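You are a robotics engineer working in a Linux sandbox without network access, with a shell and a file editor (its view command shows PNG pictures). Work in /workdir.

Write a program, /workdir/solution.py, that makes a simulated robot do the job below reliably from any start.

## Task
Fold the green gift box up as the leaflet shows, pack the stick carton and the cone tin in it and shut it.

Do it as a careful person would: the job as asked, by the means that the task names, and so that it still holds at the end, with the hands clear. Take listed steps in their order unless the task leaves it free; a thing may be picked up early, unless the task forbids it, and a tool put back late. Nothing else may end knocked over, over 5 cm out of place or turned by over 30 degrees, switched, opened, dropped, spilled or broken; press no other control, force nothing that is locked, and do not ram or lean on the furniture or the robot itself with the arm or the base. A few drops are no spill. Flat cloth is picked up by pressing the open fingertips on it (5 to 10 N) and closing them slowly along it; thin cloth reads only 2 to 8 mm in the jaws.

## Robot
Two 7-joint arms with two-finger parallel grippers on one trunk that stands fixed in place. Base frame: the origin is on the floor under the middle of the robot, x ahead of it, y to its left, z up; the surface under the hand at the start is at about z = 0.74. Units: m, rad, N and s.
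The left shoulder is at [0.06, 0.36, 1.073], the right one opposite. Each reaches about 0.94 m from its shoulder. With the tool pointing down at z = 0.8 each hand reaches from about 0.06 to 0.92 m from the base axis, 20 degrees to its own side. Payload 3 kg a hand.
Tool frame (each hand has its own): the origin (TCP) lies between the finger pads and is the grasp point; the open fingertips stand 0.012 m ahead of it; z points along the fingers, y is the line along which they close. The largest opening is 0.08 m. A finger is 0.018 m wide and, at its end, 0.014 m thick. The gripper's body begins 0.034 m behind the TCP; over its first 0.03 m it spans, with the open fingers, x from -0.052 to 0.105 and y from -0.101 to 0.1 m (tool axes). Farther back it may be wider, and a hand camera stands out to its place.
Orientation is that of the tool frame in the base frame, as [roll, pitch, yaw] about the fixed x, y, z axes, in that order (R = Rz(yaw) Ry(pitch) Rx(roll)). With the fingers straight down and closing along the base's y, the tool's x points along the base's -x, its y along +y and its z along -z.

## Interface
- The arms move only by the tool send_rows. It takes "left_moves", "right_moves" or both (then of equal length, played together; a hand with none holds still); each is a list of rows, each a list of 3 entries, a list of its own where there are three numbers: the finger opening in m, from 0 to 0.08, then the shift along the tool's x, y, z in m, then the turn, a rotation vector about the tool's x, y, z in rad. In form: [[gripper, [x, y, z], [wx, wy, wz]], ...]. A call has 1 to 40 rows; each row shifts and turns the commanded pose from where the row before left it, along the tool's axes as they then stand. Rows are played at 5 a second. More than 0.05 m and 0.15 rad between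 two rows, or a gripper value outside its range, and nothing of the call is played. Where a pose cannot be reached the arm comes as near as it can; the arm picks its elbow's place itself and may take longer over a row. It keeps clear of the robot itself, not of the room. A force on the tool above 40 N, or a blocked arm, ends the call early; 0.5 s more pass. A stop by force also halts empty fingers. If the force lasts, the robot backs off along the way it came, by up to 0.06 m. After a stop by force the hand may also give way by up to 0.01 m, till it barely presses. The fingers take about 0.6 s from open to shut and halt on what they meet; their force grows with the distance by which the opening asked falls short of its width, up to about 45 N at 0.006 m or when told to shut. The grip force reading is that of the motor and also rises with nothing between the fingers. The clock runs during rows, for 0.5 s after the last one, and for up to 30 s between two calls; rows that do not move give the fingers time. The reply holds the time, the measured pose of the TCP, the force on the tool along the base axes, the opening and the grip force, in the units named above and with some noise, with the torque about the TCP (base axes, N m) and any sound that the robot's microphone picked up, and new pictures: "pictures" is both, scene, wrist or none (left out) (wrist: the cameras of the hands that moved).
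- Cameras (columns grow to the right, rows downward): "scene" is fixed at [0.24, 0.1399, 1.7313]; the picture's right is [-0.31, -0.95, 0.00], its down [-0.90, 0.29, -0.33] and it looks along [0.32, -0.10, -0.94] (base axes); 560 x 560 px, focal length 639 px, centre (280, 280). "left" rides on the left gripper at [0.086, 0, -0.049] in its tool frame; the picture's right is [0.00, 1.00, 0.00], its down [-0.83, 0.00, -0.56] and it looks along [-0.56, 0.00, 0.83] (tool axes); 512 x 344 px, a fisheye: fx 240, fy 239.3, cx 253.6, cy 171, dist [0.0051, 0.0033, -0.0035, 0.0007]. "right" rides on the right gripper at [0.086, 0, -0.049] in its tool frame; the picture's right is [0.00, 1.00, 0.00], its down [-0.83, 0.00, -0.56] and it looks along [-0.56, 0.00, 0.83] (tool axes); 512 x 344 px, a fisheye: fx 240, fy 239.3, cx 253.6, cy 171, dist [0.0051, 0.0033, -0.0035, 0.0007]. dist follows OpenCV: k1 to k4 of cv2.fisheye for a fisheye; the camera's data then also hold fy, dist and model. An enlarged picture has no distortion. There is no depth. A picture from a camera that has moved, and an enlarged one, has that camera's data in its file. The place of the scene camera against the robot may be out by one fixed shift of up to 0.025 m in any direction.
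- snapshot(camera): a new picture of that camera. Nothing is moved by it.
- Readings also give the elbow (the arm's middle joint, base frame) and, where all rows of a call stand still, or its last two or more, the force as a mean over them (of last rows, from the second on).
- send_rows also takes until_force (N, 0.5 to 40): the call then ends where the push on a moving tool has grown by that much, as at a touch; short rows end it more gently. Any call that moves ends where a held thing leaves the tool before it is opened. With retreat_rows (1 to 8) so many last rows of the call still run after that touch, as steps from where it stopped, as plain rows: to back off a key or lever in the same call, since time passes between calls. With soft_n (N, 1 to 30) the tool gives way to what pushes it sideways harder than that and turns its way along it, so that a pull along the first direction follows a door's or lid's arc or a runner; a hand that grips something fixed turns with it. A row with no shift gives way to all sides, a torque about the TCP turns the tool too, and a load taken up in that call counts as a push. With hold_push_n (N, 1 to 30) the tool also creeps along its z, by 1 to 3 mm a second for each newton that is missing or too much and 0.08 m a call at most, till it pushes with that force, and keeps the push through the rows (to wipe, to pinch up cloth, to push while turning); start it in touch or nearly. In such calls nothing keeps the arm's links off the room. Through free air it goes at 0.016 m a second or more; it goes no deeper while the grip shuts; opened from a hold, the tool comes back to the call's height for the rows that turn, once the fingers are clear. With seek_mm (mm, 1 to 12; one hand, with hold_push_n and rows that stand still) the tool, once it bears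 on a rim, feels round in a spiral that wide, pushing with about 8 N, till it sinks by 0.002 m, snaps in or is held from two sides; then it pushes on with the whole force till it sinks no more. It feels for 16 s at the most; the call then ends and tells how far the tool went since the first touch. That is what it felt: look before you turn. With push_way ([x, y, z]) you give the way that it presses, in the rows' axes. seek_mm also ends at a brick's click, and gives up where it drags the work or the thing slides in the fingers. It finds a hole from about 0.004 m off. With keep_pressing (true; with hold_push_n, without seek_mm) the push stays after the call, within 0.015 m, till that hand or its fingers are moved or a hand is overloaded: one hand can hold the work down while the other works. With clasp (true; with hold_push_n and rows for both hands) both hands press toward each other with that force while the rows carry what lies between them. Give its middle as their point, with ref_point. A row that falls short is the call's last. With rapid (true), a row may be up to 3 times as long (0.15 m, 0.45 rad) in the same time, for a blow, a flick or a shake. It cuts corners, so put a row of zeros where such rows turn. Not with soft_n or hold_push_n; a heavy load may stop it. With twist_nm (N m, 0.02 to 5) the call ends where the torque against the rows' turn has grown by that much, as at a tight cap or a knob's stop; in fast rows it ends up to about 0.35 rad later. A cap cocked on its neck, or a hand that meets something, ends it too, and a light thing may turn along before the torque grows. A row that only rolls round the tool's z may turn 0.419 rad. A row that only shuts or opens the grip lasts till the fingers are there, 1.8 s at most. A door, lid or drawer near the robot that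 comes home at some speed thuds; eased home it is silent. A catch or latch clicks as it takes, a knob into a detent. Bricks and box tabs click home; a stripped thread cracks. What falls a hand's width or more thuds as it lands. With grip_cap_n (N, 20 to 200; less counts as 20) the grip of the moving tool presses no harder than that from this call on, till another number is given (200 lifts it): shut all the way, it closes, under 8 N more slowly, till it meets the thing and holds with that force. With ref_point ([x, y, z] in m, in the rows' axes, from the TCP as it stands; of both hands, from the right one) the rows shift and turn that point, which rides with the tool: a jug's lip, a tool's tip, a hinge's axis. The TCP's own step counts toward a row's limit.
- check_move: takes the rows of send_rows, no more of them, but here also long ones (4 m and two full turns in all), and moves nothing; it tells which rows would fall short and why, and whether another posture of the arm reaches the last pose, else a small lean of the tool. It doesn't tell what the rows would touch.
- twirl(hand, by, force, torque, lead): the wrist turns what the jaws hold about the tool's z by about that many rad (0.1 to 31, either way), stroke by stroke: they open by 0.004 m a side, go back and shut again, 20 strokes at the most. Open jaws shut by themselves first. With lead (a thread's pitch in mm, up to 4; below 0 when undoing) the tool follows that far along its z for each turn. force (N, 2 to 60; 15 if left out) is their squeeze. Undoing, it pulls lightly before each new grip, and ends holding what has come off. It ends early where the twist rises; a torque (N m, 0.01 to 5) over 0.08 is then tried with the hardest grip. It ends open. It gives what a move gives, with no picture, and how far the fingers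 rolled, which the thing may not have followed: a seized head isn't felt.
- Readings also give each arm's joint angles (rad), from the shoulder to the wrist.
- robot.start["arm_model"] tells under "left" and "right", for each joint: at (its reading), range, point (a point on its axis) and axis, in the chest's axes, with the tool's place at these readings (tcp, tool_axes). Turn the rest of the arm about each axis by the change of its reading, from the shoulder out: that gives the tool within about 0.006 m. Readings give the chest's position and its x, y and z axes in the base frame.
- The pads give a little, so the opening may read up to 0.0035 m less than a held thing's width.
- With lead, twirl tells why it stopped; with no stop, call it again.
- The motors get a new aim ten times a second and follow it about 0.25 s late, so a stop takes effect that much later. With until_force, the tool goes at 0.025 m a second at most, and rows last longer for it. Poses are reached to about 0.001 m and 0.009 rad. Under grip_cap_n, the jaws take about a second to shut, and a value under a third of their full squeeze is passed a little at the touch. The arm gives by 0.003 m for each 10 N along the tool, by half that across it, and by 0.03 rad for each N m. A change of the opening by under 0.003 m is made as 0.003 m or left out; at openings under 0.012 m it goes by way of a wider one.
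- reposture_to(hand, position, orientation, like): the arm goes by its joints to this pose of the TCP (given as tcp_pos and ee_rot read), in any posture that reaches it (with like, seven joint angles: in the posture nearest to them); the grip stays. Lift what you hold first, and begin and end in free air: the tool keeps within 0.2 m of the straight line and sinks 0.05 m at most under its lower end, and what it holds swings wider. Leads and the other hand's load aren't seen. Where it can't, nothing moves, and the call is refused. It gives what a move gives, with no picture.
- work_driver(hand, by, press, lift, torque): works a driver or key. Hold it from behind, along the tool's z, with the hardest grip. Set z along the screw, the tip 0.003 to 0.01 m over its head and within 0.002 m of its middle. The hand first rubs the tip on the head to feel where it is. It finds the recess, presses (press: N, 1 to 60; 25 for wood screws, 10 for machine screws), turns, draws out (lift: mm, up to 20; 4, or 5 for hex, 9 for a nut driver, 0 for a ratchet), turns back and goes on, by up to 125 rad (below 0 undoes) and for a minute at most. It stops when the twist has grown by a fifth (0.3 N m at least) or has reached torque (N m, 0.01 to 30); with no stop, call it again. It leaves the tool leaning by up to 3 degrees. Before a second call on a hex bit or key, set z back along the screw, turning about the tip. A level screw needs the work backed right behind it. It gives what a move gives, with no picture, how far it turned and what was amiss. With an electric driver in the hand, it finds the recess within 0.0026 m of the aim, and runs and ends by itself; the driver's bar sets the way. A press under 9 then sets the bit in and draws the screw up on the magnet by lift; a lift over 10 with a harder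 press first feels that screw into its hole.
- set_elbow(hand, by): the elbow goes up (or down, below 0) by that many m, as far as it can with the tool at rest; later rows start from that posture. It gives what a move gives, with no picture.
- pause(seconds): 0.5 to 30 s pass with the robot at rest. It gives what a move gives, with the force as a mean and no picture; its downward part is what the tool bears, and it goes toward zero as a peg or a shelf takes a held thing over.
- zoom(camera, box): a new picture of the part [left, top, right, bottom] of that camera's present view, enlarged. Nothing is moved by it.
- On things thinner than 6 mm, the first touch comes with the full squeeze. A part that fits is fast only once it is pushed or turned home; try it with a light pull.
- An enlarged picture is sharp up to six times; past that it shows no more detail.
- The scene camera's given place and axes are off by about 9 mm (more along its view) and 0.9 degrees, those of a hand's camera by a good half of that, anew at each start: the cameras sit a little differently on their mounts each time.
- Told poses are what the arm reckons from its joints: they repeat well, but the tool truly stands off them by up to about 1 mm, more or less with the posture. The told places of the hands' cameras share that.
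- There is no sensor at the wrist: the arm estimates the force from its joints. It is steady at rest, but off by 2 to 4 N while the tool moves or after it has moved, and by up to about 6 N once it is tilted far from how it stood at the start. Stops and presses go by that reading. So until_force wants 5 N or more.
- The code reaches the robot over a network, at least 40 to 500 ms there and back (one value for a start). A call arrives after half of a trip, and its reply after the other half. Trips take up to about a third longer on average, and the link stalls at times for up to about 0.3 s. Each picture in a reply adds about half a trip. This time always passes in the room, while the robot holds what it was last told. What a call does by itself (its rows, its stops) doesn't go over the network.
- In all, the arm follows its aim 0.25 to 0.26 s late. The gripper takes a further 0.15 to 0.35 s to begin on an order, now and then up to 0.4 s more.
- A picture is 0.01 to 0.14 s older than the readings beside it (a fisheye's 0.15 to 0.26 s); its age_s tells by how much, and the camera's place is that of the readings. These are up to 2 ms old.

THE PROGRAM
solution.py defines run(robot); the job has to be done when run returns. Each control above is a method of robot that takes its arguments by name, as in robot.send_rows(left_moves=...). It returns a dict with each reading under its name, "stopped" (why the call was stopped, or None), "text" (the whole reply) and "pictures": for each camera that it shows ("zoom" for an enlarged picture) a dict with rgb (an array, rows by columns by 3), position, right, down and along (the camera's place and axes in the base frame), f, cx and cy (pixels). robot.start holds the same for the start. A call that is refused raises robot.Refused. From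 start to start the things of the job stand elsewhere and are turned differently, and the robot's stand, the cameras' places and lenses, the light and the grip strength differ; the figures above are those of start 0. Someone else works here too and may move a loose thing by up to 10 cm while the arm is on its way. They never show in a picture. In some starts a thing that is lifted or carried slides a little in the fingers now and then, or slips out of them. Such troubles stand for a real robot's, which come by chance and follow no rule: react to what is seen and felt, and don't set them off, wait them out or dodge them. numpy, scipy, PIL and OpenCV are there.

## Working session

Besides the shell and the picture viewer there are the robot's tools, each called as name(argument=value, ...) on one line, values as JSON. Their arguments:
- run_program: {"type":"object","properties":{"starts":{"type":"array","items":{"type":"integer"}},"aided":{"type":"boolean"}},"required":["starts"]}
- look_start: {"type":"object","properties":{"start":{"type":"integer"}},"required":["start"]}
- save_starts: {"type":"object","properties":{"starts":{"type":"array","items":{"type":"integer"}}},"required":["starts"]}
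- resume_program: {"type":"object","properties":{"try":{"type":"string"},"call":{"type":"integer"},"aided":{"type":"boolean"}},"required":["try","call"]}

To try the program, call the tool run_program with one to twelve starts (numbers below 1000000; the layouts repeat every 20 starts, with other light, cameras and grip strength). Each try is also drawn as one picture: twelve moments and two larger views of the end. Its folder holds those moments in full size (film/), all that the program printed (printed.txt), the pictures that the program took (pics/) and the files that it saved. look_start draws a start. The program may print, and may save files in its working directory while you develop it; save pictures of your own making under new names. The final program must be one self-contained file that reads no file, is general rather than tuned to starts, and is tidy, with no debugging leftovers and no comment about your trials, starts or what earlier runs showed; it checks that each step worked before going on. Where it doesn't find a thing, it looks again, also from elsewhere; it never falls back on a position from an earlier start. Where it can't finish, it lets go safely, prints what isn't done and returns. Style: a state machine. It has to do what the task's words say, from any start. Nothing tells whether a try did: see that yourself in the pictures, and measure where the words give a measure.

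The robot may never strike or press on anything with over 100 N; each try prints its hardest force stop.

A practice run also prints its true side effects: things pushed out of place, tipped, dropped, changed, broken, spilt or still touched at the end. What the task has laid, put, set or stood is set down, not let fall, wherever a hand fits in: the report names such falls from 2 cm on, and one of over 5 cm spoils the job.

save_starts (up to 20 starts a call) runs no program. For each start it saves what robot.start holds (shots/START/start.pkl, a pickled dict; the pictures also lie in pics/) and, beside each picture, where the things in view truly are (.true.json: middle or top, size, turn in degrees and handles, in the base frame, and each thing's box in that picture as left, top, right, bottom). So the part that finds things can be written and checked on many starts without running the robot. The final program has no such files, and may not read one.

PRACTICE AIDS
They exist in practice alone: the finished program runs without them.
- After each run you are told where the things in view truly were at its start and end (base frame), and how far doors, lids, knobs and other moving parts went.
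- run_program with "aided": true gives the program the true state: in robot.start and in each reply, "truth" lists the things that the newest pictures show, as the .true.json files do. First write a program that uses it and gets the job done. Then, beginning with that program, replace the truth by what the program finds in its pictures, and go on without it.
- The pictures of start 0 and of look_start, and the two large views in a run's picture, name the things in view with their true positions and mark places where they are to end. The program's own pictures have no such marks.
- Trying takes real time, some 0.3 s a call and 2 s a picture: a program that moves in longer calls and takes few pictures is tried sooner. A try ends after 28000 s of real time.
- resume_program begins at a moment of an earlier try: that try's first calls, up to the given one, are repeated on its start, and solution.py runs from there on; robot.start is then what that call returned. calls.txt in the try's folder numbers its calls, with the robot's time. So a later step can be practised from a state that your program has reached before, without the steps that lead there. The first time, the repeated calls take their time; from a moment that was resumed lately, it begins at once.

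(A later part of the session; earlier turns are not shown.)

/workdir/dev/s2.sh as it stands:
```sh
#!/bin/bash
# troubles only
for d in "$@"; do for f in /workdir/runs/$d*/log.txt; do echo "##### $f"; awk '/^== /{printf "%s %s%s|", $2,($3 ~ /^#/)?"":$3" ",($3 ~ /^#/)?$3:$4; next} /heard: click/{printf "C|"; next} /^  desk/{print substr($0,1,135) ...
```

run_program(starts=[24,30,32,34,35,38,26,22], aided=true)

```text
start 24: the program ran to its end; ended at 572 s after 249 calls; force stops 0; side effects: stick carton was let fall 3 cm into its place; picture: runs/106_start24/film.png
truly, at the start (base frame, m): green gift box middle [0.448, -0.044, 0.741], turned -95.0 degrees; stick carton middle [0.468, 0.299, 0.749], turned -74.0 degrees; green gift box inside top [0.452, -0.044, 0.743], turned -95.0 degrees; cone tin middle [0.533, -0.411, 0.749], turned -62.0 degrees; green gift box right lid wing middle [0.611, -0.177, 0.742], turned to 0.0 degrees (shut 90.0, open 0.0); green gift box right back ear middle [0.523, -0.18, 0.742], turned to -0.0 degrees (shut 90.0, open 0.0); green gift box left lid wing middle [0.631, 0.061, 0.741], turned to 0.0 degrees (shut 90.0, open 0.0); green gift box left back ear middle [0.544, 0.079, 0.741], turned to 0.0 degrees (shut 90.0, open 0.0); green gift box left inner wall middle [0.465, 0.162, 0.741], turned to 0.0 degrees (shut 90.0, open 0.0); green gift box right inner wall middle [0.432, -0.249, 0.741], turned to 0.0 degrees (shut 90.0, open 0.0); leaflet middle [0.83, -0.076, 0.873], turned -89.0 degrees; green gift box right wall top middle [0.434, -0.216, 0.741], turned to 0.0 degrees (shut 90.0, open 0.0); green gift box left wall top middle [0.463, 0.128, 0.741], turned to 0.0 degrees (shut 90.0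, open 0.0); green gift box right outer wall middle [0.437, -0.182, 0.741], turned to -0.0 degrees (shut 90.0, open 0.0); green gift box left outer wall middle [0.46, 0.095, 0.741], turned to 0.0 degrees (shut 90.0, open 0.0); green gift box lid middle [0.62, -0.058, 0.742], turned to -0.0 degrees (shut 90.0, open 0.0)
truly, at the end (base frame, m): green gift box right wall top middle [0.476, -0.046, 0.803], turned to 88.9 degrees (shut 90.0, open 0.0); green gift box left wall top middle [0.476, 0.165, 0.803], turned to 89.1 degrees (shut 90.0, open 0.0); green gift box right outer wall middle [0.476, -0.049, 0.772], turned to 89.5 degrees (shut 90.0, open 0.0); green gift box right lid wing middle [0.476, -0.035, 0.778], turned to 95.1 degrees (shut 90.0, open 0.0); green gift box left outer wall middle [0.476, 0.168, 0.772], turned to 89.5 degrees (shut 90.0, open 0.0); green gift box right inner wall middle [0.476, -0.042, 0.773], turned to 90.4 degrees (shut 90.0, open 0.0); green gift box left lid wing middle [0.476, 0.155, 0.779], turned to 94.7 degrees (shut 90.0, open 0.0); green gift box left inner wall middle [0.476, 0.161, 0.773], turned to 90.2 degrees (shut 90.0, open 0.0); green gift box lid middle [0.476, 0.06, 0.801], turned to 90.4 degrees (shut 90.0, open 0.0); green gift box tuck flap middle [0.422, 0.06, 0.772], turned to 89.2 degrees (shut 90.0, open 0.0); green gift box front wall middle [0.419, 0.06, 0.772], turned to 89.1 degrees (shut 90.0, open 0.0); leaflet middle [0.83, -0.076, 0.873], turned -89.0 degrees; folded orange t-shirt middle [0.469, 0.722, 0.791], turned -90.0 degrees; folded orange t-shirt middle [0.476, 0.722, 0.771], turned -89.0 degrees
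truly, parts that move: green gift box right lid wing turns from 90 (shut) to 0 (open) degrees: 0 at the start, 0 to 162.3 on the way, 95.1 at the end; green gift box right back ear turns from 90 (shut) to 0 (open) degrees: -0 at the start, -19.3 to 90 on the way, 89.5 at the end; green gift box left lid wing turns from 90 (shut) to 0 (open) degrees: 0 at the start, 0 to 161.5 on the way, 94.7 at the end; green gift box left back ear turns from 90 (shut) to 0 (open) degrees: 0 at the start, -19.3 to 90 on the way, 89.5 at the end; green gift box left inner wall turns from 90 (shut) to 0 (open) degrees: 0 at the start, 0 to 106.5 on the way, 90.2 at the end; green gift box right inner wall turns from 90 (shut) to 0 (open) degrees: 0 at the start, 0 to 107.8 on the way, 90.4 at the end; green gift box right wall top turns from 90 (shut) to 0 (open) degrees: 0 at the start, 0 to 99 on the way, 88.9 at the end; green gift box left wall top turns from 90 (shut) to 0 (open) degrees: 0 at the start, -0.5 to 98.7 on the way, 89.1 at the end

start 30: the program ran to its end; ended at 699 s after 320 calls; force stops 0; side effects: stick carton was let fall 3 cm into its place; picture: runs/106_start30/film.png
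truly, at the start (base frame, m): green gift box middle [0.526, -0.097, 0.741], turned -135.0 degrees; stick carton middle [0.601, 0.264, 0.749], turned -117.0 degrees; green gift box inside top [0.529, -0.1, 0.743], turned -135.0 degrees; cone tin middle [0.615, -0.505, 0.749], turned -34.0 degrees; green gift box left front ear middle [0.557, 0.056, 0.741], turned to -0.0 degrees (shut 90.0, open 0.0); green gift box left wall top middle [0.648, 0.026, 0.741], turned to -0.0 degrees (shut 90.0, open 0.0); green gift box left inner wall middle [0.671, 0.05, 0.741], turned to -0.0 degrees (shut 90.0, open 0.0); green gift box left outer wall middle [0.624, 0.002, 0.741], turned to -0.0 degrees (shut 90.0, open 0.0); green gift box front wall middle [0.465, -0.036, 0.741], turned to 0.0 degrees (shut 90.0, open 0.0); green gift box right lid wing middle [0.565, -0.304, 0.742], turned to 0.0 degrees (shut 90.0, open 0.0); green gift box right back ear middle [0.495, -0.249, 0.742], turned to -0.0 degrees (shut 90.0, open 0.0); green gift box left back ear middle [0.679, -0.065, 0.742], turned to 0.0 degrees (shut 90.0, open 0.0); green gift box lid middle [0.649, -0.218, 0.742], turned to -0.0 degrees (shut 90.0, open 0.0); green gift box right wall top middle [0.404, -0.219, 0.741], turned to -0.0 degrees (shut 90.0, open 0.0); green gift box right outer wall middle [0.428, -0.195, 0.741], turned to -0.0 degrees (shut 90.0, open 0.0); green gift box right inner wall middle [0.381, -0.243, 0.741], turned to -0.0 degrees (shut 90.0, open 0.0)
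truly, at the end (base frame, m): green gift box middle [0.472, 0.069, 0.741], turned -93.0 degrees; green gift box right wall top middle [0.467, -0.036, 0.803], turned to 89.2 degrees (shut 90.0, open 0.0); green gift box left wall top middle [0.477, 0.174, 0.803], turned to 87.1 degrees (shut 90.0, open 0.0); green gift box right outer wall middle [0.466, -0.04, 0.772], turned to 89.5 degrees (shut 90.0, open 0.0); green gift box right inner wall middle [0.467, -0.032, 0.773], turned to 90.1 degrees (shut 90.0, open 0.0); green gift box right lid wing middle [0.468, -0.026, 0.778], turned to 96.2 degrees (shut 90.0, open 0.0); green gift box left outer wall middle [0.477, 0.177, 0.772], turned to 89.5 degrees (shut 90.0, open 0.0); green gift box left inner wall middle [0.477, 0.17, 0.773], turned to 92.2 degrees (shut 90.0, open 0.0); green gift box lid middle [0.472, 0.069, 0.8], turned to 91.1 degrees (shut 90.0, open 0.0); green gift box back wall middle [0.528, 0.066, 0.772], turned to 91.2 degrees (shut 90.0, open 0.0); green gift box front wall middle [0.415, 0.072, 0.772], turned to 89.1 degrees (shut 90.0, open 0.0); green gift box tuck flap middle [0.418, 0.072, 0.771], turned to 88.4 degrees (shut 90.0, open 0.0); folded orange t-shirt middle [0.519, 0.672, 0.791], turned -90.0 degrees; folded orange t-shirt middle [0.526, 0.672, 0.771], turned -89.0 degrees; folded orange t-shirt middle [0.513, 0.678, 0.75], turned -91.0 degrees; leaflet middle [0.875, -0.147, 0.873], turned -88.0 degrees
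truly, parts that move: green gift box left front ear turns from 90 (shut) to 0 (open) degrees: -0 at the start, -48.6 to 89.8 on the way, 89.5 at the end; green gift box left wall top turns from 90 (shut) to 0 (open) degrees: -0 at the start, -0.6 to 98.9 on the way, 87.1 at the end; green gift box left inner wall turns from 90 (shut) to 0 (open) degrees: -0 at the start, -0 to 110.7 on the way, 92.2 at the end; green gift box left outer wall turns from 90 (shut) to 0 (open) degrees: -0 at the start, -0 to 90.4 on the way, 89.5 at the end; green gift box front wall turns from 90 (shut) to 0 (open) degrees: 0 at the start, -0.1 to 152 on the way, 89.1 at the end; green gift box right lid wing turns from 90 (shut) to 0 (open) degrees: 0 at the start, 0 to 164.1 on the way, 96.2 at the end; green gift box right back ear turns from 90 (shut) to 0 (open) degrees: -0 at the start, -19.7 to 90 on the way, 89.5 at the end; green gift box left back ear turns from 90 (shut) to 0 (open) degrees: 0 at the start, -19.7 to 89.8 on the way, 89.5 at the end

start 32: the program ran to its end; ended at 578 s after 247 calls; force stops 0; side effects: none; picture: runs/106_start32/film.png
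truly, at the start (base frame, m): green gift box middle [0.53, 0.049, 0.741], turned -117.0 degrees; stick carton middle [0.635, 0.422, 0.749], turned 115.0 degrees; green gift box inside top [0.534, 0.047, 0.743], turned -117.0 degrees; cone tin middle [0.503, -0.269, 0.749], turned 147.0 degrees; green gift box right back ear middle [0.547, -0.106, 0.741], turned to 0.0 degrees (shut 90.0, open 0.0); green gift box right lid wing middle [0.629, -0.137, 0.741], turned to 0.0 degrees (shut 90.0, open 0.0); green gift box right outer wall middle [0.467, -0.075, 0.741], turned to -0.0 degrees (shut 90.0, open 0.0); green gift box right wall top middle [0.451, -0.105, 0.741], turned to 0.0 degrees (shut 90.0, open 0.0); green gift box right inner wall middle [0.436, -0.134, 0.741], turned to 0.0 degrees (shut 90.0, open 0.0); green gift box back wall middle [0.608, 0.009, 0.741], turned to -0.0 degrees (shut 90.0, open 0.0); green gift box lid middle [0.684, -0.031, 0.741], turned to -0.0 degrees (shut 90.0, open 0.0); green gift box left inner wall middle [0.625, 0.232, 0.741], turned to 0.0 degrees (shut 90.0, open 0.0); green gift box tuck flap middle [0.756, -0.068, 0.741], turned to -0.0 degrees (shut 90.0, open 0.0); green gift box left wall top middle [0.61, 0.202, 0.741], turned to 0.0 degrees (shut 90.0, open 0.0); green gift box left outer wall middle [0.594, 0.172, 0.741], turned to -0.0 degrees (shut 90.0, open 0.0); green gift box right front ear middle [0.395, -0.027, 0.741], turned to -0.0 degrees (shut 90.0, open 0.0)
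truly, at the end (base frame, m): green gift box middle [0.476, 0.055, 0.741], turned -89.0 degrees; green gift box right wall top middle [0.478, -0.05, 0.803], turned to 87.8 degrees (shut 90.0, open 0.0); green gift box left wall top middle [0.473, 0.16, 0.803], turned to 89.0 degrees (shut 90.0, open 0.0); green gift box right outer wall middle [0.478, -0.054, 0.772], turned to 89.5 degrees (shut 90.0, open 0.0); green gift box left outer wall middle [0.473, 0.163, 0.772], turned to 89.5 degrees (shut 90.0, open 0.0); green gift box right inner wall middle [0.478, -0.047, 0.773], turned to 91.5 degrees (shut 90.0, open 0.0); green gift box left lid wing middle [0.474, 0.15, 0.778], turned to 94.2 degrees (shut 90.0, open 0.0); green gift box left inner wall middle [0.473, 0.156, 0.773], turned to 90.3 degrees (shut 90.0, open 0.0); green gift box lid middle [0.476, 0.055, 0.8], turned to 90.9 degrees (shut 90.0, open 0.0); green gift box tuck flap middle [0.422, 0.054, 0.771], turned to 88.7 degrees (shut 90.0, open 0.0); green gift box front wall middle [0.419, 0.054, 0.772], turned to 89.1 degrees (shut 90.0, open 0.0); green gift box back wall middle [0.531, 0.056, 0.772], turned to 91.2 degrees (shut 90.0, open 0.0)
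truly, parts that move: green gift box right back ear turns from 90 (shut) to 0 (open) degrees: 0 at the start, -19.2 to 90 on the way, 89.5 at the end; green gift box right lid wing turns from 90 (shut) to 0 (open) degrees: 0 at the start, 0 to 164 on the way, 94.9 at the end; green gift box right outer wall turns from 90 (shut) to 0 (open) degrees: -0 at the start, -0 to 90.4 on the way, 89.5 at the end; green gift box right wall top turns from 90 (shut) to 0 (open) degrees: 0 at the start, 0 to 99.1 on the way, 87.8 at the end; green gift box right inner wall turns from 90 (shut) to 0 (open) degrees: 0 at the start, 0 to 109.4 on the way, 91.5 at the end; green gift box back wall turns from 90 (shut) to 0 (open) degrees: -0 at the start, -0 to 144.5 on the way, 91.2 at the end; green gift box lid turns from 90 (shut) to 0 (open) degrees: -0 at the start, -0.8 to 90.9 on the way, 90.9 at the end; green gift box left inner wall turns from 90 (shut) to 0 (open) degrees: 0 at the start, 0 to 107 on the way, 90.3 at the end

start 34: the program ran to its end; ended at 599 s after 251 calls; force stops 0; side effects: none; picture: runs/106_start34/film.png
truly, at the start (base frame, m): green gift box middle [0.441, -0.044, 0.741], turned -78.0 degrees; stick carton middle [0.5, 0.287, 0.749], turned 75.0 degrees; green gift box inside top [0.445, -0.044, 0.743], turned -78.0 degrees; cone tin middle [0.465, -0.462, 0.749], turned -121.0 degrees; green gift box right inner wall middle [0.485, -0.246, 0.741], turned to 0.0 degrees (shut 90.0, open 0.0); green gift box right wall top middle [0.478, -0.213, 0.741], turned to 0.0 degrees (shut 90.0, open 0.0); green gift box right outer wall middle [0.471, -0.18, 0.741], turned to 0.0 degrees (shut 90.0, open 0.0);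 green gift box right front ear middle [0.385, -0.19, 0.741], turned to -0.0 degrees (shut 90.0, open 0.0); green gift box left back ear middle [0.496, 0.101, 0.741], turned to 0.0 degrees (shut 90.0, open 0.0); green gift box right back ear middle [0.552, -0.153, 0.741], turned to 0.0 degrees (shut 90.0, open 0.0); green gift box left lid wing middle [0.584, 0.109, 0.741], turned to 0.0 degrees (shut 90.0, open 0.0); green gift box left outer wall middle [0.411, 0.091, 0.741], turned to -0.0 degrees (shut 90.0, open 0.0); green gift box left wall top middle [0.403, 0.124, 0.741], turned to 0.0 degrees (shut 90.0, open 0.0); green gift box back wall middle [0.526, -0.026, 0.741], turned to -0.0 degrees (shut 90.0, open 0.0); green gift box left inner wall middle [0.396, 0.157, 0.741], turned to 0.0 degrees (shut 90.0, open 0.0); green gift box lid middle [0.609, -0.007, 0.741], turned to -0.0 degrees (shut 90.0, open 0.0)
truly, at the end (base frame, m): green gift box right wall top middle [0.48, -0.047, 0.803], turned to 87.9 degrees (shut 90.0, open 0.0); green gift box left wall top middle [0.478, 0.163, 0.803], turned to 86.9 degrees (shut 90.0, open 0.0); green gift box right outer wall middle [0.48, -0.05, 0.772], turned to 89.5 degrees (shut 90.0, open 0.0); green gift box right lid wing middle [0.48, -0.036, 0.779], turned to 96.1 degrees (shut 90.0, open 0.0); green gift box right inner wall middle [0.48, -0.043, 0.773], turned to 91.4 degrees (shut 90.0, open 0.0); green gift box left outer wall middle [0.478, 0.167, 0.772], turned to 89.5 degrees (shut 90.0, open 0.0); green gift box left lid wing middle [0.478, 0.153, 0.779], turned to 95.9 degrees (shut 90.0, open 0.0); green gift box left inner wall middle [0.478, 0.16, 0.773], turned to 92.4 degrees (shut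 90.0, open 0.0); green gift box lid middle [0.479, 0.058, 0.801], turned to 90.2 degrees (shut 90.0, open 0.0); green gift box tuck flap middle [0.425, 0.058, 0.773], turned to 89.4 degrees (shut 90.0, open 0.0); green gift box front wall middle [0.422, 0.058, 0.772], turned to 89.1 degrees (shut 90.0, open 0.0); leaflet middle [0.862, -0.061, 0.873], turned -88.0 degrees; folded orange t-shirt middle [0.519, 0.722, 0.791], turned -90.0 degrees
truly, parts that move: green gift box right inner wall turns from 90 (shut) to 0 (open) degrees: 0 at the start, 0 to 110 on the way, 91.4 at the end; green gift box right wall top turns from 90 (shut) to 0 (open) degrees: 0 at the start, 0 to 99.2 on the way, 87.9 at the end; green gift box right outer wall turns from 90 (shut) to 0 (open) degrees: 0 at the start, 0 to 90.4 on the way, 89.5 at the end; green gift box right front ear turns from 90 (shut) to 0 (open) degrees: -0 at the start, -62 to 90 on the way, 89.5 at the end; green gift box left back ear turns from 90 (shut) to 0 (open) degrees: 0 at the start, -19 to 90 on the way, 89.5 at the end; green gift box right back ear turns from 90 (shut) to 0 (open) degrees: 0 at the start, -19 to 90 on the way, 89.5 at the end; green gift box left lid wing turns from 90 (shut) to 0 (open) degrees: 0 at the start, 0 to 163.1 on the way, 95.9 at the end; green gift box left outer wall turns from 90 (shut) to 0 (open) degrees: -0 at the start, -0 to 90.4 on the way, 89.5 at the end

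start 35: the program ran to its end; ended at 771 s after 301 calls; force stops 0; side effects: stick carton was let fall 3 cm into its place; picture: runs/106_start35/film.png
truly, at the start (base frame, m): green gift box middle [0.448, 0.072, 0.741], turned -85.0 degrees; stick carton middle [0.54, 0.356, 0.749], turned -57.0 degrees; green gift box inside top [0.452, 0.072, 0.743], turned -85.0 degrees; cone tin middle [0.543, -0.303, 0.749], turned 52.0 degrees; green gift box left back ear middle [0.523, 0.208, 0.741], turned to 0.0 degrees (shut 90.0, open 0.0); green gift box left lid wing middle [0.611, 0.205, 0.741], turned to 0.0 degrees (shut 90.0, open 0.0); green gift box left inner wall middle [0.432, 0.277, 0.741], turned to 0.0 degrees (shut 90.0, open 0.0); green gift box left wall top middle [0.434, 0.244, 0.741], turned to 0.0 degrees (shut 90.0, open 0.0); green gift box left outer wall middle [0.437, 0.21, 0.741], turned to -0.0 degrees (shut 90.0, open 0.0); green gift box right lid wing middle [0.631, -0.033, 0.741], turned to 0.0 degrees (shut 90.0, open 0.0); green gift box right back ear middle [0.544, -0.051, 0.741], turned to 0.0 degrees (shut 90.0, open 0.0); green gift box right inner wall middle [0.465, -0.134, 0.741], turned to 0.0 degrees (shut 90.0, open 0.0); green gift box right wall top middle [0.462, -0.101, 0.741], turned to 0.0 degrees (shut 90.0, open 0.0); green gift box back wall middle [0.535, 0.079, 0.741], turned to -0.0 degrees (shut 90.0, open 0.0); green gift box lid middle [0.62, 0.086, 0.741], turned to -0.0 degrees (shut 90.0, open 0.0); green gift box right outer wall middle [0.46, -0.067, 0.741], turned to -0.0 degrees (shut 90.0, open 0.0)
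truly, at the end (base frame, m): green gift box right wall top middle [0.471, -0.05, 0.803], turned to 88.3 degrees (shut 90.0, open 0.0); green gift box left wall top middle [0.478, 0.16, 0.803], turned to 88.9 degrees (shut 90.0, open 0.0); green gift box right outer wall middle [0.471, -0.053, 0.772], turned to 89.5 degrees (shut 90.0, open 0.0); green gift box left outer wall middle [0.478, 0.164, 0.772], turned to 89.5 degrees (shut 90.0, open 0.0); green gift box right lid wing middle [0.471, -0.04, 0.779], turned to 95.6 degrees (shut 90.0, open 0.0); green gift box right inner wall middle [0.471, -0.046, 0.773], turned to 91.1 degrees (shut 90.0, open 0.0); green gift box left lid wing middle [0.478, 0.15, 0.779], turned to 95.6 degrees (shut 90.0, open 0.0); green gift box left inner wall middle [0.478, 0.156, 0.773], turned to 90.5 degrees (shut 90.0, open 0.0); green gift box lid middle [0.475, 0.055, 0.801], turned to 90.5 degrees (shut 90.0, open 0.0); green gift box front wall middle [0.417, 0.057, 0.772], turned to 89.2 degrees (shut 90.0, open 0.0)
truly, parts that move: green gift box left back ear turns from 90 (shut) to 0 (open) degrees: 0 at the start, -19.2 to 90 on the way, 89.5 at the end; green gift box left lid wing turns from 90 (shut) to 0 (open) degrees: 0 at the start, 0 to 165.1 on the way, 95.6 at the end; green gift box left inner wall turns from 90 (shut) to 0 (open) degrees: 0 at the start, 0 to 107.9 on the way, 90.5 at the end; green gift box left wall top turns from 90 (shut) to 0 (open) degrees: 0 at the start, -0.6 to 99 on the way, 88.9 at the end; green gift box left outer wall turns from 90 (shut) to 0 (open) degrees: -0 at the start, -0 to 90.4 on the way, 89.5 at the end; green gift box right lid wing turns from 90 (shut) to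 0 (open) degrees: 0 at the start, 0 to 162.1 on the way, 95.6 at the end; green gift box right back ear turns from 90 (shut) to 0 (open) degrees: 0 at the start, -19.2 to 89.8 on the way, 89.5 at the end; green gift box right inner wall turns from 90 (shut) to 0 (open) degrees: 0 at the start, 0 to 107.2 on the way, 91.1 at the end

start 38: the program ran to its end; ended at 698 s after 257 calls; force stops 1, the hardest at 40 N; side effects: stick carton was let fall 4 cm into its place; picture: runs/106_start38/film.png
truly, at the start (base frame, m): green gift box middle [0.416, -0.194, 0.741], turned -105.0 degrees; stick carton middle [0.537, 0.167, 0.749], turned 62.0 degrees; green gift box inside top [0.42, -0.196, 0.743], turned -105.0 degrees; cone tin middle [0.483, -0.538, 0.749], turned -1.0 degrees; green gift box left wall top middle [0.462, -0.028, 0.741], turned to 0.0 degrees (shut 90.0, open 0.0); green gift box left outer wall middle [0.453, -0.06, 0.741], turned to -0.0 degrees (shut 90.0, open 0.0); green gift box left inner wall middle [0.47, 0.004, 0.741], turned to 0.0 degrees (shut 90.0, open 0.0); green gift box left back ear middle [0.533, -0.092, 0.741], turned to 0.0 degrees (shut 90.0, open 0.0); green gift box left front ear middle [0.368, -0.047, 0.741], turned to -0.0 degrees (shut 90.0, open 0.0); green gift box right inner wall middle [0.361, -0.393, 0.741], turned to 0.0 degrees (shut 90.0, open 0.0); green gift box right wall top middle [0.37, -0.361, 0.741], turned to 0.0 degrees (shut 90.0, open 0.0); green gift box right back ear middle [0.464, -0.342, 0.741], turned to 0.0 degrees (shut 90.0, open 0.0); green gift box left lid wing middle [0.614, -0.125, 0.741], turned to 0.0 degrees (shut 90.0, open 0.0); green gift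 box right outer wall middle [0.379, -0.329, 0.741], turned to 0.0 degrees (shut 90.0, open 0.0); green gift box back wall middle [0.5, -0.218, 0.741], turned to -0.0 degrees (shut 90.0, open 0.0); green gift box right lid wing middle [0.551, -0.355, 0.741], turned to 0.0 degrees (shut 90.0, open 0.0)
truly, at the end (base frame, m): green gift box right wall top middle [0.47, -0.049, 0.803], turned to 88.8 degrees (shut 90.0, open 0.0); green gift box left wall top middle [0.474, 0.161, 0.803], turned to 87.7 degrees (shut 90.0, open 0.0); green gift box right outer wall middle [0.47, -0.052, 0.772], turned to 89.5 degrees (shut 90.0, open 0.0); green gift box right inner wall middle [0.47, -0.045, 0.773], turned to 90.5 degrees (shut 90.0, open 0.0); green gift box left outer wall middle [0.474, 0.165, 0.772], turned to 89.5 degrees (shut 90.0, open 0.0); green gift box left inner wall middle [0.474, 0.157, 0.773], turned to 91.6 degrees (shut 90.0, open 0.0); green gift box lid middle [0.472, 0.056, 0.8], turned to 91.2 degrees (shut 90.0, open 0.0); green gift box back wall middle [0.528, 0.055, 0.772], turned to 91.2 degrees (shut 90.0, open 0.0); green gift box front wall middle [0.415, 0.057, 0.772], turned to 89.2 degrees (shut 90.0, open 0.0); green gift box tuck flap middle [0.418, 0.057, 0.771], turned to 88.4 degrees (shut 90.0, open 0.0); leaflet middle [0.826, -0.106, 0.873], turned -84.0 degrees; folded orange t-shirt middle [0.469, 0.672, 0.791], turned -90.0 degrees; folded orange t-shirt middle [0.476, 0.672, 0.771], turned -89.0 degrees; folded orange t-shirt middle [0.463, 0.678, 0.75], turned -91.0 degrees
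truly, parts that move: green gift box left wall top turns from 90 (shut) to 0 (open) degrees: 0 at the start, -0.6 to 98.8 on the way, 87.7 at the end; green gift box left outer wall turns from 90 (shut) to 0 (open) degrees: -0 at the start, -0 to 90.4 on the way, 89.5 at the end; green gift box left inner wall turns from 90 (shut) to 0 (open) degrees: 0 at the start, 0 to 109.2 on the way, 91.6 at the end; green gift box left back ear turns from 90 (shut) to 0 (open) degrees: 0 at the start, -19.4 to 90 on the way, 89.5 at the end; green gift box left front ear turns from 90 (shut) to 0 (open) degrees: -0 at the start, -56.5 to 90 on the way, 89.5 at the end; green gift box right inner wall turns from 90 (shut) to 0 (open) degrees: 0 at the start, -0.1 to 106.8 on the way, 90.5 at the end; green gift box right wall top turns from 90 (shut) to 0 (open) degrees: 0 at the start, 0 to 99.2 on the way, 88.8 at the end; green gift box right back ear turns from 90 (shut) to 0 (open) degrees: 0 at the start, -19.4 to 90 on the way, 89.5 at the end

start 26: the program ran to its end; ended at 687 s after 302 calls; force stops 3, the hardest at 40 N; side effects: stick carton was let fall 3 cm into its place; picture: runs/106_start26/film.png
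truly, at the start (base frame, m): green gift box middle [0.43, 0.113, 0.741], turned -69.0 degrees; stick carton middle [0.503, 0.465, 0.749], turned 117.0 degrees; green gift box inside top [0.434, 0.114, 0.743], turned -69.0 degrees; cone tin middle [0.462, -0.271, 0.749], turned -82.0 degrees; green gift box right inner wall middle [0.506, -0.079, 0.741], turned to 0.0 degrees (shut 90.0, open 0.0); green gift box left back ear middle [0.463, 0.265, 0.741], turned to 0.0 degrees (shut 90.0, open 0.0); leaflet middle [0.83, 0.076, 0.873], turned -91.0 degrees; green gift box left inner wall middle [0.355, 0.305, 0.741], turned to 0.0 degrees (shut 90.0, open 0.0); green gift box right back ear middle [0.558, 0.023, 0.741], turned to 0.0 degrees (shut 90.0, open 0.0); green gift box left wall top middle [0.367, 0.274, 0.741], turned to 0.0 degrees (shut 90.0, open 0.0); green gift box right wall top middle [0.494, -0.048, 0.741], turned to 0.0 degrees (shut 90.0, open 0.0); green gift box left lid wing middle [0.548, 0.287, 0.741], turned to 0.0 degrees (shut 90.0, open 0.0); green gift box right lid wing middle [0.635, 0.065, 0.741], turned to 0.0 degrees (shut 90.0, open 0.0); green gift box left outer wall middle [0.38, 0.242, 0.741], turned to -0.0 degrees (shut 90.0, open 0.0); green gift box right outer wall middle [0.481, -0.017, 0.741], turned to -0.0 degrees (shut 90.0, open 0.0); green gift box left front ear middle [0.303, 0.202, 0.741], turned to -0.0 degrees (shut 90.0, open 0.0)
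truly, at the end (base frame, m): green gift box middle [0.494, 0.053, 0.741], turned -89.0 degrees; stick carton middle [0.516, 0.052, 0.752], turned 101.0 degrees; cone tin middle [0.474, 0.01, 0.752], turned -126.0 degrees; green gift box right lid wing middle [0.492, -0.042, 0.817], turned to 96.4 degrees (shut 90.0, open 0.0); green gift box left lid wing middle [0.49, 0.146, 0.817], turned to 98.3 degrees (shut 90.0, open 0.0); green gift box right wall top middle [0.495, -0.053, 0.803], turned to 89.3 degrees (shut 90.0, open 0.0); green gift box left wall top middle [0.493, 0.158, 0.803], turned to 86.9 degrees (shut 90.0, open 0.0); green gift box right outer wall middle [0.495, -0.056, 0.772], turned to 89.6 degrees (shut 90.0, open 0.0); green gift box left outer wall middle [0.493, 0.161, 0.772], turned to 89.6 degrees (shut 90.0, open 0.0); green gift box right inner wall middle [0.495, -0.049, 0.773], turned to 90.1 degrees (shut 90.0, open 0.0); green gift box left inner wall middle [0.493, 0.154, 0.773], turned to 92.4 degrees (shut 90.0, open 0.0); green gift box tuck flap middle [0.434, 0.052, 0.859], turned to 51.9 degrees (shut 90.0, open 0.0); green gift box lid middle [0.505, 0.053, 0.835], turned to 52.9 degrees (shut 90.0, open 0.0); green gift box front wall middle [0.438, 0.052, 0.772], turned to 90.9 degrees (shut 90.0, open 0.0); leaflet middle [0.83, 0.076, 0.873], turned -91.0 degrees
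truly, parts that move: green gift box right inner wall turns from 90 (shut) to 0 (open) degrees: 0 at the start, 0 to 107.8 on the way, 90.1 at the end; green gift box left back ear turns from 90 (shut) to 0 (open) degrees: 0 at the start, -21.1 to 90 on the way, 89.5 at the end; green gift box left inner wall turns from 90 (shut) to 0 (open) degrees: 0 at the start, 0 to 110.7 on the way, 92.4 at the end; green gift box right back ear turns from 90 (shut) to 0 (open) degrees: 0 at the start, -21.1 to 89.7 on the way, 89.5 at the end; green gift box left wall top turns from 90 (shut) to 0 (open) degrees: 0 at the start, -0.6 to 98.6 on the way, 86.9 at the end; green gift box right wall top turns from 90 (shut) to 0 (open) degrees: 0 at the start, 0 to 99.1 on the way, 89.3 at the end; green gift box left lid wing turns from 90 (shut) to 0 (open) degrees: 0 at the start, 0 to 167.5 on the way, 98.3 at the end; green gift box right lid wing turns from 90 (shut) to 0 (open) degrees: 0 at the start, 0 to 164.3 on the way, 96.4 at the end

start 22: the program ran to its end; ended at 800 s after 332 calls; force stops 2, the hardest at 40 N; side effects: stick carton was let fall 3 cm into its place; picture: runs/106_start22/film.png
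truly, at the start (base frame, m): green gift box middle [0.5, 0.033, 0.741], turned 140.0 degrees; stick carton middle [0.448, 0.418, 0.749], turned -41.0 degrees; green gift box inside top [0.497, 0.03, 0.743], turned 140.0 degrees; cone tin middle [0.503, -0.359, 0.749], turned 111.0 degrees; green gift box left inner wall middle [0.658, -0.099, 0.741], turned to 0.0 degrees (shut 90.0, open 0.0); green gift box left back ear middle [0.544, -0.116, 0.741], turned to 0.0 degrees (shut 90.0, open 0.0); green gift box left lid wing middle [0.48, -0.176, 0.741], turned to 0.0 degrees (shut 90.0, open 0.0); green gift box right front ear middle [0.455, 0.183, 0.741], turned to -0.0 degrees (shut 90.0, open 0.0); green gift box left wall top middle [0.632, -0.078, 0.741], turned to 0.0 degrees (shut 90.0, open 0.0); green gift box left outer wall middle [0.606, -0.056, 0.741], turned to -0.0 degrees (shut 90.0, open 0.0); green gift box front wall middle [0.556, 0.1, 0.741], turned to 0.0 degrees (shut 90.0, open 0.0); green gift box right outer wall middle [0.393, 0.123, 0.741], turned to -0.0 degrees (shut 90.0, open 0.0); green gift box right wall top middle [0.367, 0.145, 0.741], turned to 0.0 degrees (shut 90.0, open 0.0); green gift box right inner wall middle [0.342, 0.166, 0.741], turned to 0.0 degrees (shut 90.0, open 0.0); green gift box left front ear middle [0.655, 0.016, 0.741], turned to -0.0 degrees (shut 90.0, open 0.0); green gift box right back ear middle [0.345, 0.051, 0.741], turned to 0.0 degrees (shut 90.0, open 0.0)
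truly, at the end (base frame, m): green gift box middle [0.469, 0.057, 0.741], turned -93.0 degrees; green gift box right wall top middle [0.464, -0.048, 0.803], turned to 88.6 degrees (shut 90.0, open 0.0); green gift box left wall top middle [0.474, 0.162, 0.803], turned to 88.5 degrees (shut 90.0, open 0.0); green gift box right outer wall middle [0.463, -0.052, 0.772], turned to 89.5 degrees (shut 90.0, open 0.0); green gift box right lid wing middle [0.464, -0.038, 0.779], turned to 95.4 degrees (shut 90.0, open 0.0); green gift box left outer wall middle [0.474, 0.165, 0.772], turned to 89.5 degrees (shut 90.0, open 0.0); green gift box left lid wing middle [0.474, 0.152, 0.779], turned to 94.3 degrees (shut 90.0, open 0.0); green gift box left inner wall middle [0.474, 0.158, 0.773], turned to 90.8 degrees (shut 90.0, open 0.0); green gift box lid middle [0.469, 0.057, 0.801], turned to 90.0 degrees (shut 90.0, open 0.0); green gift box tuck flap middle [0.415, 0.059, 0.773], turned to 89.6 degrees (shut 90.0, open 0.0); green gift box back wall middle [0.525, 0.054, 0.772], turned to 91.2 degrees (shut 90.0, open 0.0); green gift box front wall middle [0.412, 0.06, 0.772], turned to 89.1 degrees (shut 90.0, open 0.0); leaflet middle [0.832, 0.093, 0.873], turned -90.0 degrees
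truly, parts that move: green gift box left inner wall turns from 90 (shut) to 0 (open) degrees: 0 at the start, 0 to 107.1 on the way, 90.8 at the end; green gift box left back ear turns from 90 (shut) to 0 (open) degrees: 0 at the start, -21.8 to 90 on the way, 89.5 at the end; green gift box left lid wing turns from 90 (shut) to 0 (open) degrees: 0 at the start, 0 to 160 on the way, 94.3 at the end; green gift box right front ear turns from 90 (shut) to 0 (open) degrees: -0 at the start, -46.2 to 90 on the way, 89.5 at the end; green gift box left wall top turns from 90 (shut) to 0 (open) degrees: 0 at the start, -0.5 to 98.3 on the way, 88.5 at the end; green gift box left outer wall turns from 90 (shut) to 0 (open) degrees: -0 at the start, -0 to 90.4 on the way, 89.5 at the end; green gift box front wall turns from 90 (shut) to 0 (open) degrees: 0 at the start, -0.1 to 151.3 on the way, 89.1 at the end; green gift box right outer wall turns from 90 (shut) to 0 (open) degrees: -0 at the start, -0 to 90.4 on the way, 89.5 at the end
```

```bash
cd /workdir; W=260 dev/s2.sh 106_start26 106_start22 106_start38 106_start35 106_start30 | cut -c1-330 | grep -v "^  desk"; grep -E " (shut|let_go):" runs/106_start26/moves.txt | cut -c1-250
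```

```text
##### /workdir/runs/106_start26/log.txt
survey #0|align #12|  desk [ 246. -537.  738.   75.] card [431.6 111.6 -68.7] {'stick carton': (array([504., 462.]), -63), 'cone tin': (array([ 461., -272.
  NOTE #38 70s stopped in row 7 (right hand):  at 40 N l[-0.3  0.5  0.3  2.5 -0.7  0.2  1. ] r[ 0.7  0.8 -0.2  1.7  0.2  0.6  0.1]
  NOTE #40 73s stopped in row 3 (left hand):  at 40 N l[-0.3  0.5  0.3  2.5 -0.7  0.2  1. ] r[ 0.7  0.8 -0.2  1.7  0.2  0.6  0.1]
crease #46|front wall #63|back wall #83|right ears #102|left ears #123|left side #141|C|right side #168|C|tin #189|carton #200|inspection #211| cone tin [ 41.9 -18.3] -46 true| stick carton [-0.1 22.8] 11 tru|right wing #219|left wing #232|tuck flap #245|lid #
  NOTE #263 623s stopped in row 19 (left hand):  at 40 N l[ 0.3  0.3 -0.   2.5  1.5  0.8 -2.6] r[ 1.2  0.4 -0.4  2.3 -0.8  0.3  0. ]
  at shut:1766
  #272 true {'rw': 96.5, 'rt': 89.3, 'lw': 98.3, 'lt': 87.0, 'ro': 89.6, 'ri': 90.0, 'lo': 89.6, 'li': 92.3, 'tuck': 51.9, 'lid': 50.6, 'front': 90.9, 'back': 91.1, 'x': 493.8, 'y': 54.4, 'yaw': -89.5} {'stick carton': [516.0, 54.0, 12.0], 'cone tin': [474.0, 
lid: the lid does not go home
  look #276 641s ag 0.75 at [494.8  54.4 -89.5] err [0.  0.9] 0.0 lid=51/94 tuck=52/90 lw=98/103
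lid #277|
  at shut:1766
  #287 true {'rw': 96.4, 'lw': 98.3, 'rt': 89.3, 'lt': 87.0, 'ro': 89.6, 'lo': 89.6, 'ri': 90.0, 'li': 92.4, 'tuck': 51.9, 'lid': 52.5, 'front': 90.8, 'x': 493.9, 'y': 53.4, 'yaw': -89.5} {'stick carton': [516.0, 53.0, 12.0], 'cone tin': [474.0, 11.0, 12.0]}
lid: the lid does not go home
lid #292|
  at shut:1766
  #302 true {'rw': 96.4, 'lw': 98.3, 'rt': 89.3, 'lt': 86.9, 'ro': 89.6, 'lo': 89.6, 'ri': 90.1, 'li': 92.4, 'tuck': 51.9, 'lid': 52.9, 'front': 90.9, 'x': 493.9, 'y': 52.6, 'yaw': -89.5} {'stick carton': [516.0, 52.0, 12.0], 'cone tin': [474.0, 10.0, 12.0]}
lid: the lid does not go home
Not done: lid
END
##### /workdir/runs/106_start22/log.txt
survey #0|align #12|  desk [ 249.  -534.   741.    94.5] card [500.2  34.2 139.9] {'stick carton': (array([448., 418.]), -41), 'cone tin': (array([ 502., -
align #34|
  NOTE #39 88s stopped in row 7 (right hand):  at 40 N l[ 0.4  0.9  0.1  1.5 -0.1  0.7 -0.8] r[ 0.7  0.4  0.1  2.6 -0.3  0.1 -0.6]
align #47|crease #58|
  NOTE #71 152s stopped in row 7 (left hand):  at 40 N l[ 0.4  0.5  0.5  2.5 -1.   0.3  1.7] r[ 0.2  0.7  0.5  2.  -0.1  0.8 -2.4]
front wall #76|back wall #96|right ears #116|left ears #137|left side #155|C|right side #175|C|tin #198|
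  at pack_tin:1623 > move:749
  #207 true {'lt': 89.2, 'lo': 89.5, 'li': 90.1, 'rt': 88.7, 'ro': 89.5, 'ri': 90.6, 'front': 89.3, 'back': 89.3, 'lfe': 89.5, 'lbe': 89.5, 'x': 474.6, 'y': 59.0, 'yaw': -90.2} {'stick carton': [433.0, 466.0, 9.0], 'cone tin': [504.0, -361.0, 9.0]}
tin: an item slipped from the fingers
inspection #213|tin #221|
  at pack_tin:1620 > pick:1195
  #233 true {'lt': 89.2, 'lo': 89.5, 'lfe': 89.5, 'li': 90.1, 'ro': 89.5, 'rt': 88.7, 'ri': 90.6, 'front': 89.3, 'back': 89.3, 'x': 474.6, 'y': 59.0, 'yaw': -90.2} {'stick carton': [433.0, 466.0, 9.0], 'cone tin': [565.0, -426.0, 9.0]}
tin: the fingers missed the cone tin
inspection #239|tin #247|carton #262|inspection #273| cone tin [ 41.8 -20.6] -45 true| stick carton [-1.5 22.8] 9 true|right wing #281|left wing #294|tuck flap #308|lid #320|
END
##### /workdir/runs/106_start38/log.txt
survey #0|align #12|  desk [ 249.  -735.   729.  -115.5] card [ 416.4 -194.1 -105.4] {'stick carton': (array([537., 166.]), 62), 'cone tin': (array([ 482.,
align #31|crease #40|front wall #57|back wall #77|right ears #96|left ears #116|left side #134|
  NOTE #148 408s stopped in row 4 (left hand):  at 40 N l[ 0.9  0.4 -0.3  2.5  0.5  0.3  0.1] r[ 0.4  0.3  0.2  2.1  0.1  0.7 -1. ]
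C|right side #157|C|tin #178|carton #189|inspection #200| cone tin [ 44.  -17.9] 45 true | stick carton [ 2.8 22.8] 10 tru|right wing #204|left wing #217|tuck flap #231|lid #245|
END
##### /workdir/runs/106_start35/log.txt
survey #0|align #12|  desk [ 348.  -588.   819.   133.5] card [448.2  70.9 -85.5] {'stick carton': (array([540., 354.]), -58), 'cone tin': (array([ 541., -
align #41|align #50|crease #59|front wall #76|back wall #96|right ears #115|left ears #135|
  NOTE #146 366s stopped in row 11 (left hand): the arm was blocked (arm near the other arm); the commanded pose is now the measured one l[-0.4  0.2  1.   2.8  1.  -0.  -0.7] r[ 0.4  0.5  0.4  2.4  1.   0.  -1.8]
  at ears:1517 > move:751
  #149 true {'rfe': 84.2, 'lfe': -32.6, 'front': 87.8, 'rbe': 72.8, 'back': 74.2, 'lbe': 75.9, 'x': 479.6, 'y': 59.0, 'yaw': -90.2} {'stick carton': [585.0, 402.0, 9.0], 'cone tin': [540.0, -351.0, 9.0]}
left ears: a hand met something
left ears #157|left side #172|C|right side #193|C|tin #218|carton #233|inspection #244| cone tin [ 43.8 -19.7] 46 true | stick carton [ 1.  22.6] 6 true|right wing #248|left wing #261|tuck flap #275|lid #288|
END
##### /workdir/runs/106_start30/log.txt
survey #0|align #12|  desk [ 297.  -738.   780.  -148.5] card [ 526.   -97.6 -134.7] {'stick carton': (array([599., 262.]), 63), 'cone tin': (array([ 613.,
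  NOTE #16 31s stopped in row 6 (left hand): the force on the tool changed by as much as was asked; the commanded pose now lies on the row's line, as far along as the tool got l[ 0.2  0.6 -0.   2.2  0.   0.4 -1.9] r[ 0.3  0.  -0.3  2.4  0.1  0.9 -0. ]
  at align:1332 > clear_room:1320 > park:1233 > pick:1192 > move:751
  #19 true {'x': 526.2, 'y': -97.0, 'yaw': -134.9} {'stick carton': [515.0, 257.0, 9.0], 'cone tin': [615.0, -505.0, 9.0]}
align: a hand met something
align #25|crease #50|front wall #67|back wall #87|right ears #106|left ears #127|left side #145|C|right side #167|C|tin #188|
  at pack_tin:1623 > move:749
  #197 true {'lt': 88.0, 'rt': 89.3, 'lo': 89.5, 'ro': 89.5, 'li': 91.3, 'lfe': 89.5, 'ri': 90.1, 'front': 89.3, 'lbe': 89.5, 'x': 473.1, 'y': 60.9, 'yaw': -89.4} {'stick carton': [678.0, 351.0, 9.0], 'cone tin': [516.0, -316.0, 9.0]}
tin: an item slipped from the fingers
inspection #203|tin #211|
  at pack_tin:1623 > move:749
  #224 true {'rt': 89.2, 'ri': 90.1, 'ro': 89.5, 'front': 89.3, 'back': 89.2, 'lt': 88.0, 'li': 91.3, 'lfe': 89.5, 'lo': 89.5, 'x': 473.6, 'y': 72.4, 'yaw': -92.8} {'stick carton': [678.0, 351.0, 9.0], 'cone tin': [436.0, -88.0, 9.0]}
tin: an item slipped from the fingers
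inspection #231|tin #239|carton #254|inspection #265| cone tin [ 47.3 -20.5] 47 true | stick carton [ 2.2 20.8] 11 tru|right wing #269|left wing #283|tuck flap #296|lid #308|
END
#259 608s shut:1745 l [485. 193.  90.] e[-0.1  0.4 -0.4] F[0. 3. 1.] w63.4 j[ 0.2  0.3 -0.   2.5  1.4  0.8 -2.6] r [ 500. -142.  272.] e[ 0.2 -0.3 -0.8] F[-0. -2.  1.] w59.8 j[ 0.5 -0.1  0.   2.3  0.   0.9 -0.9]
#260 611s shut:1747 l [485. 173.  66.] e[0.5 1.7 5.5] F[-1.  6. 15.] w63.4 j[ 0.3  0.3 -0.   2.5  1.5  0.8 -2.6] r [ 500. -142.  272.] e[ 0.1 -0.4 -0.8] F[-1. -2.  0.] w59.8 j[ 0.5 -0.1  0.   2.3  0.   0.9 -0.9]
#261 613s shut:1752 l [485. 173.  66.] e[0.6 1.9 5.3] F[-1.  6. 15.] w63.4 j[ 0.3  0.3 -0.   2.4  1.5  0.8 -2.6] r [556.  59. 226.] e[ 0.7 -0.4 -1.5] F[-0. -2.  1.] w59.8 j[ 0.6  0.4  0.1  1.8 -0.   0.9 -0.9]
#262 619s shut:1754 l [485. 173.  66.] e[0.7 2.1 5.1] F[ 0.  6. 14.] w63.4 j[ 0.3  0.3 -0.   2.4  1.5  0.8 -2.6] r [505.  58. 165.] e[0.3 0.3 0.9] F[ 0. -3.  5.] w37.2 j[ 0.7  0.4  0.1  2.  -0.   0.8 -0.8]
#264 626s shut:1756 l [485. 173.  66.] e[1.2 0.8 4.8] F[ 4.  7. 13.] w63.4 j[ 0.3  0.3 -0.   2.4  1.5  0.8 -2.6] r [452.  58.  95.] e[1.6 0.1 8. ] F[ 1. -6. 23.] w40.1 j[ 1.4  0.5 -0.6  2.2 -1.1  0.2  0.4]
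#265 629s shut:1757 l [485. 173.  66.] e[1.1 0.5 3.9] F[ 4.  7. 11.] w63.4 j[ 0.3  0.3 -0.   2.4  1.5  0.8 -2.6] r [441.  57. 100.] e[ 0.1 -0.   0.7] F[ 1. -0.  2.] w60.9 j[ 0.7  0.4  0.2  2.2 -0.1  0.6 -0.7]
#266 633s shut:1760 l [485. 173.  66.] e[1.  0.4 3.8] F[ 5.  7. 10.] w63.4 j[ 0.3  0.3 -0.   2.4  1.5  0.8 -2.6] r [437.  57.  73.] e[ 0.4 -0.3  5.9] F[-3. -4. 15.] w60.3 j[ 0.7  0.5  0.1  2.2 -0.1  0.5 -0.6]
#267 635s shut:1762 l [485. 173.  66.] e[0.9 0.3 3.7] F[ 5.  7. 10.] w63.4 j[ 0.3  0.3 -0.   2.4  1.5  0.8 -2.6] r [442.  57. 222.] e[-0.7 -0.5 -0.5] F[-2. -2. -1.] w60.7 j[ 0.6  0.2  0.2  2.1 -0.   0.8 -0.7]
#268 637s shut:1763 l [484. 255. 153.] e[-0.6 -0.9 -0.2] F[ 2.  1. -1.] w63.4 j[ 0.2  0.1 -0.1  2.6  1.2  0.9 -2.5] r [442.  57. 222.] e[-0.2 -0.3 -0.6] F[-1. -2.  0.] w60.7 j[ 0.6  0.2  0.2  2.1 -0.1  0.8 -0.7]
#278 647s shut:1745 l [493. 190.  90.] e[-0.9 -1.1  0.1] F[ 1.  3. -1.] w63.4 j[ 0.2  0.3 -0.   2.5  1.4  0.8 -2.6] r [ 507. -146.  272.] e[-0.2 -0.6  0.1] F[ 1. -1.  0.] w59.6 j[ 0.4 -0.1  0.1  2.3  0.   0.9 -1. ]
#279 650s shut:1747 l [494. 170.  66.] e[0.6 0.7 6.4] F[-0.  8. 18.] w63.4 j[ 0.2  0.4  0.   2.4  1.4  0.8 -2.6] r [ 507. -146.  272.] e[-0.3 -0.8  0.1] F[ 0. -1.  0.] w59.6 j[ 0.4 -0.1  0.1  2.3  0.   0.9 -1. ]
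#280 652s shut:1759 l [494. 170.  66.] e[0.8 1.  6.1] F[-0.  8. 17.] w63.4 j[ 0.2  0.4  0.   2.4  1.4  0.8 -2.6] r [451.  54. 107.] e[0.5 0.4 0.6] F[-0. -1.  2.] w59.6 j[ 0.6  0.4  0.2  2.1 -0.1  0.6 -0.7]
#281 657s shut:1760 l [494. 170.  66.] e[0.9 1.1 6. ] F[ 2.  7. 13.] w63.4 j[ 0.2  0.4  0.   2.4  1.4  0.8 -2.6] r [444.  54.  73.] e[0.4 0.  5.8] F[-4. -6. 14.] w59.0 j[ 0.7  0.5  0.1  2.2 -0.2  0.5 -0.6]
#282 659s shut:1762 l [494. 170.  66.] e[1.  1.1 5.9] F[ 1.  8. 14.] w63.4 j[ 0.2  0.4  0.   2.4  1.4  0.8 -2.6] r [449.  54. 222.] e[-0.8 -0.6  0.5] F[ 0. -2.  0.] w59.6 j[ 0.6  0.2  0.2  2.1 -0.1  0.8 -0.7]
#283 661s shut:1763 l [493. 251. 153.] e[-0.2 -0.4 -0.2] F[1. 3. 2.] w63.4 j[ 0.1  0.1 -0.1  2.5  1.1  0.9 -2.5] r [449.  54. 222.] e[-0.1 -0.4  0.2] F[ 1. -2. -0.] w59.6 j[ 0.6  0.2  0.2  2.1 -0.1  0.8 -0.7]
#293 671s shut:1745 l [494. 188.  90.] e[ 0.2 -1.2  1.1] F[2. 2. 0.] w63.4 j[ 0.2  0.3 -0.   2.5  1.4  0.8 -2.6] r [ 507. -147.  272.] e[-0.2 -1.2  0.1] F[-1. -3.  1.] w59.6 j[ 0.4 -0.1  0.1  2.3  0.   0.9 -1. ]
#294 674s shut:1747 l [494. 169.  66.] e[0.3 1.  6.7] F[-1.  6. 16.] w63.4 j[ 0.2  0.4  0.   2.4  1.4  0.8 -2.6] r [ 507. -147.  272.] e[-0.2 -1.   0.3] F[-1. -2.  1.] w59.6 j[ 0.4 -0.1  0.1  2.3  0.   0.9 -1. ]
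#295 676s shut:1759 l [494. 169.  66.] e[0.5 1.2 6.4] F[-1.  8. 17.] w63.4 j[ 0.2  0.4  0.   2.4  1.4  0.8 -2.6] r [452.  53. 107.] e[-0.3 -0.4  1.5] F[ 0. -0.  3.] w59.6 j[ 0.6  0.4  0.2  2.1 -0.1  0.6 -0.7]
#296 681s shut:1760 l [494. 169.  66.] e[0.7 1.4 6.3] F[ 0.  7. 14.] w63.4 j[ 0.2  0.4  0.   2.4  1.4  0.8 -2.6] r [444.  53.  73.] e[ 0.2 -0.6  6.1] F[-3. -5. 13.] w59.0 j[ 0.7  0.5  0.2  2.2 -0.2  0.5 -0.6]
#297 683s shut:1762 l [494. 169.  66.] e[0.7 1.4 6.2] F[ 1.  7. 13.] w63.4 j[ 0.2  0.4  0.   2.4  1.4  0.8 -2.6] r [450.  53. 222.] e[-0.4 -0.8  0.7] F[-1. -2.  1.] w59.6 j[ 0.6  0.2  0.2  2.1 -0.1  0.8 -0.7]
#298 685s shut:1763 l [493. 250. 153.] e[-0.1 -0.1  0.7] F[2. 3. 0.] w63.4 j[ 0.1  0.1 -0.1  2.5  1.1  0.9 -2.5] r [450.  53. 222.] e[ 0.  -0.4  0.2] F[-1. -2.  1.] w59.6 j[ 0.6  0.2  0.2  2.1 -0.1  0.8 -0.7]
```

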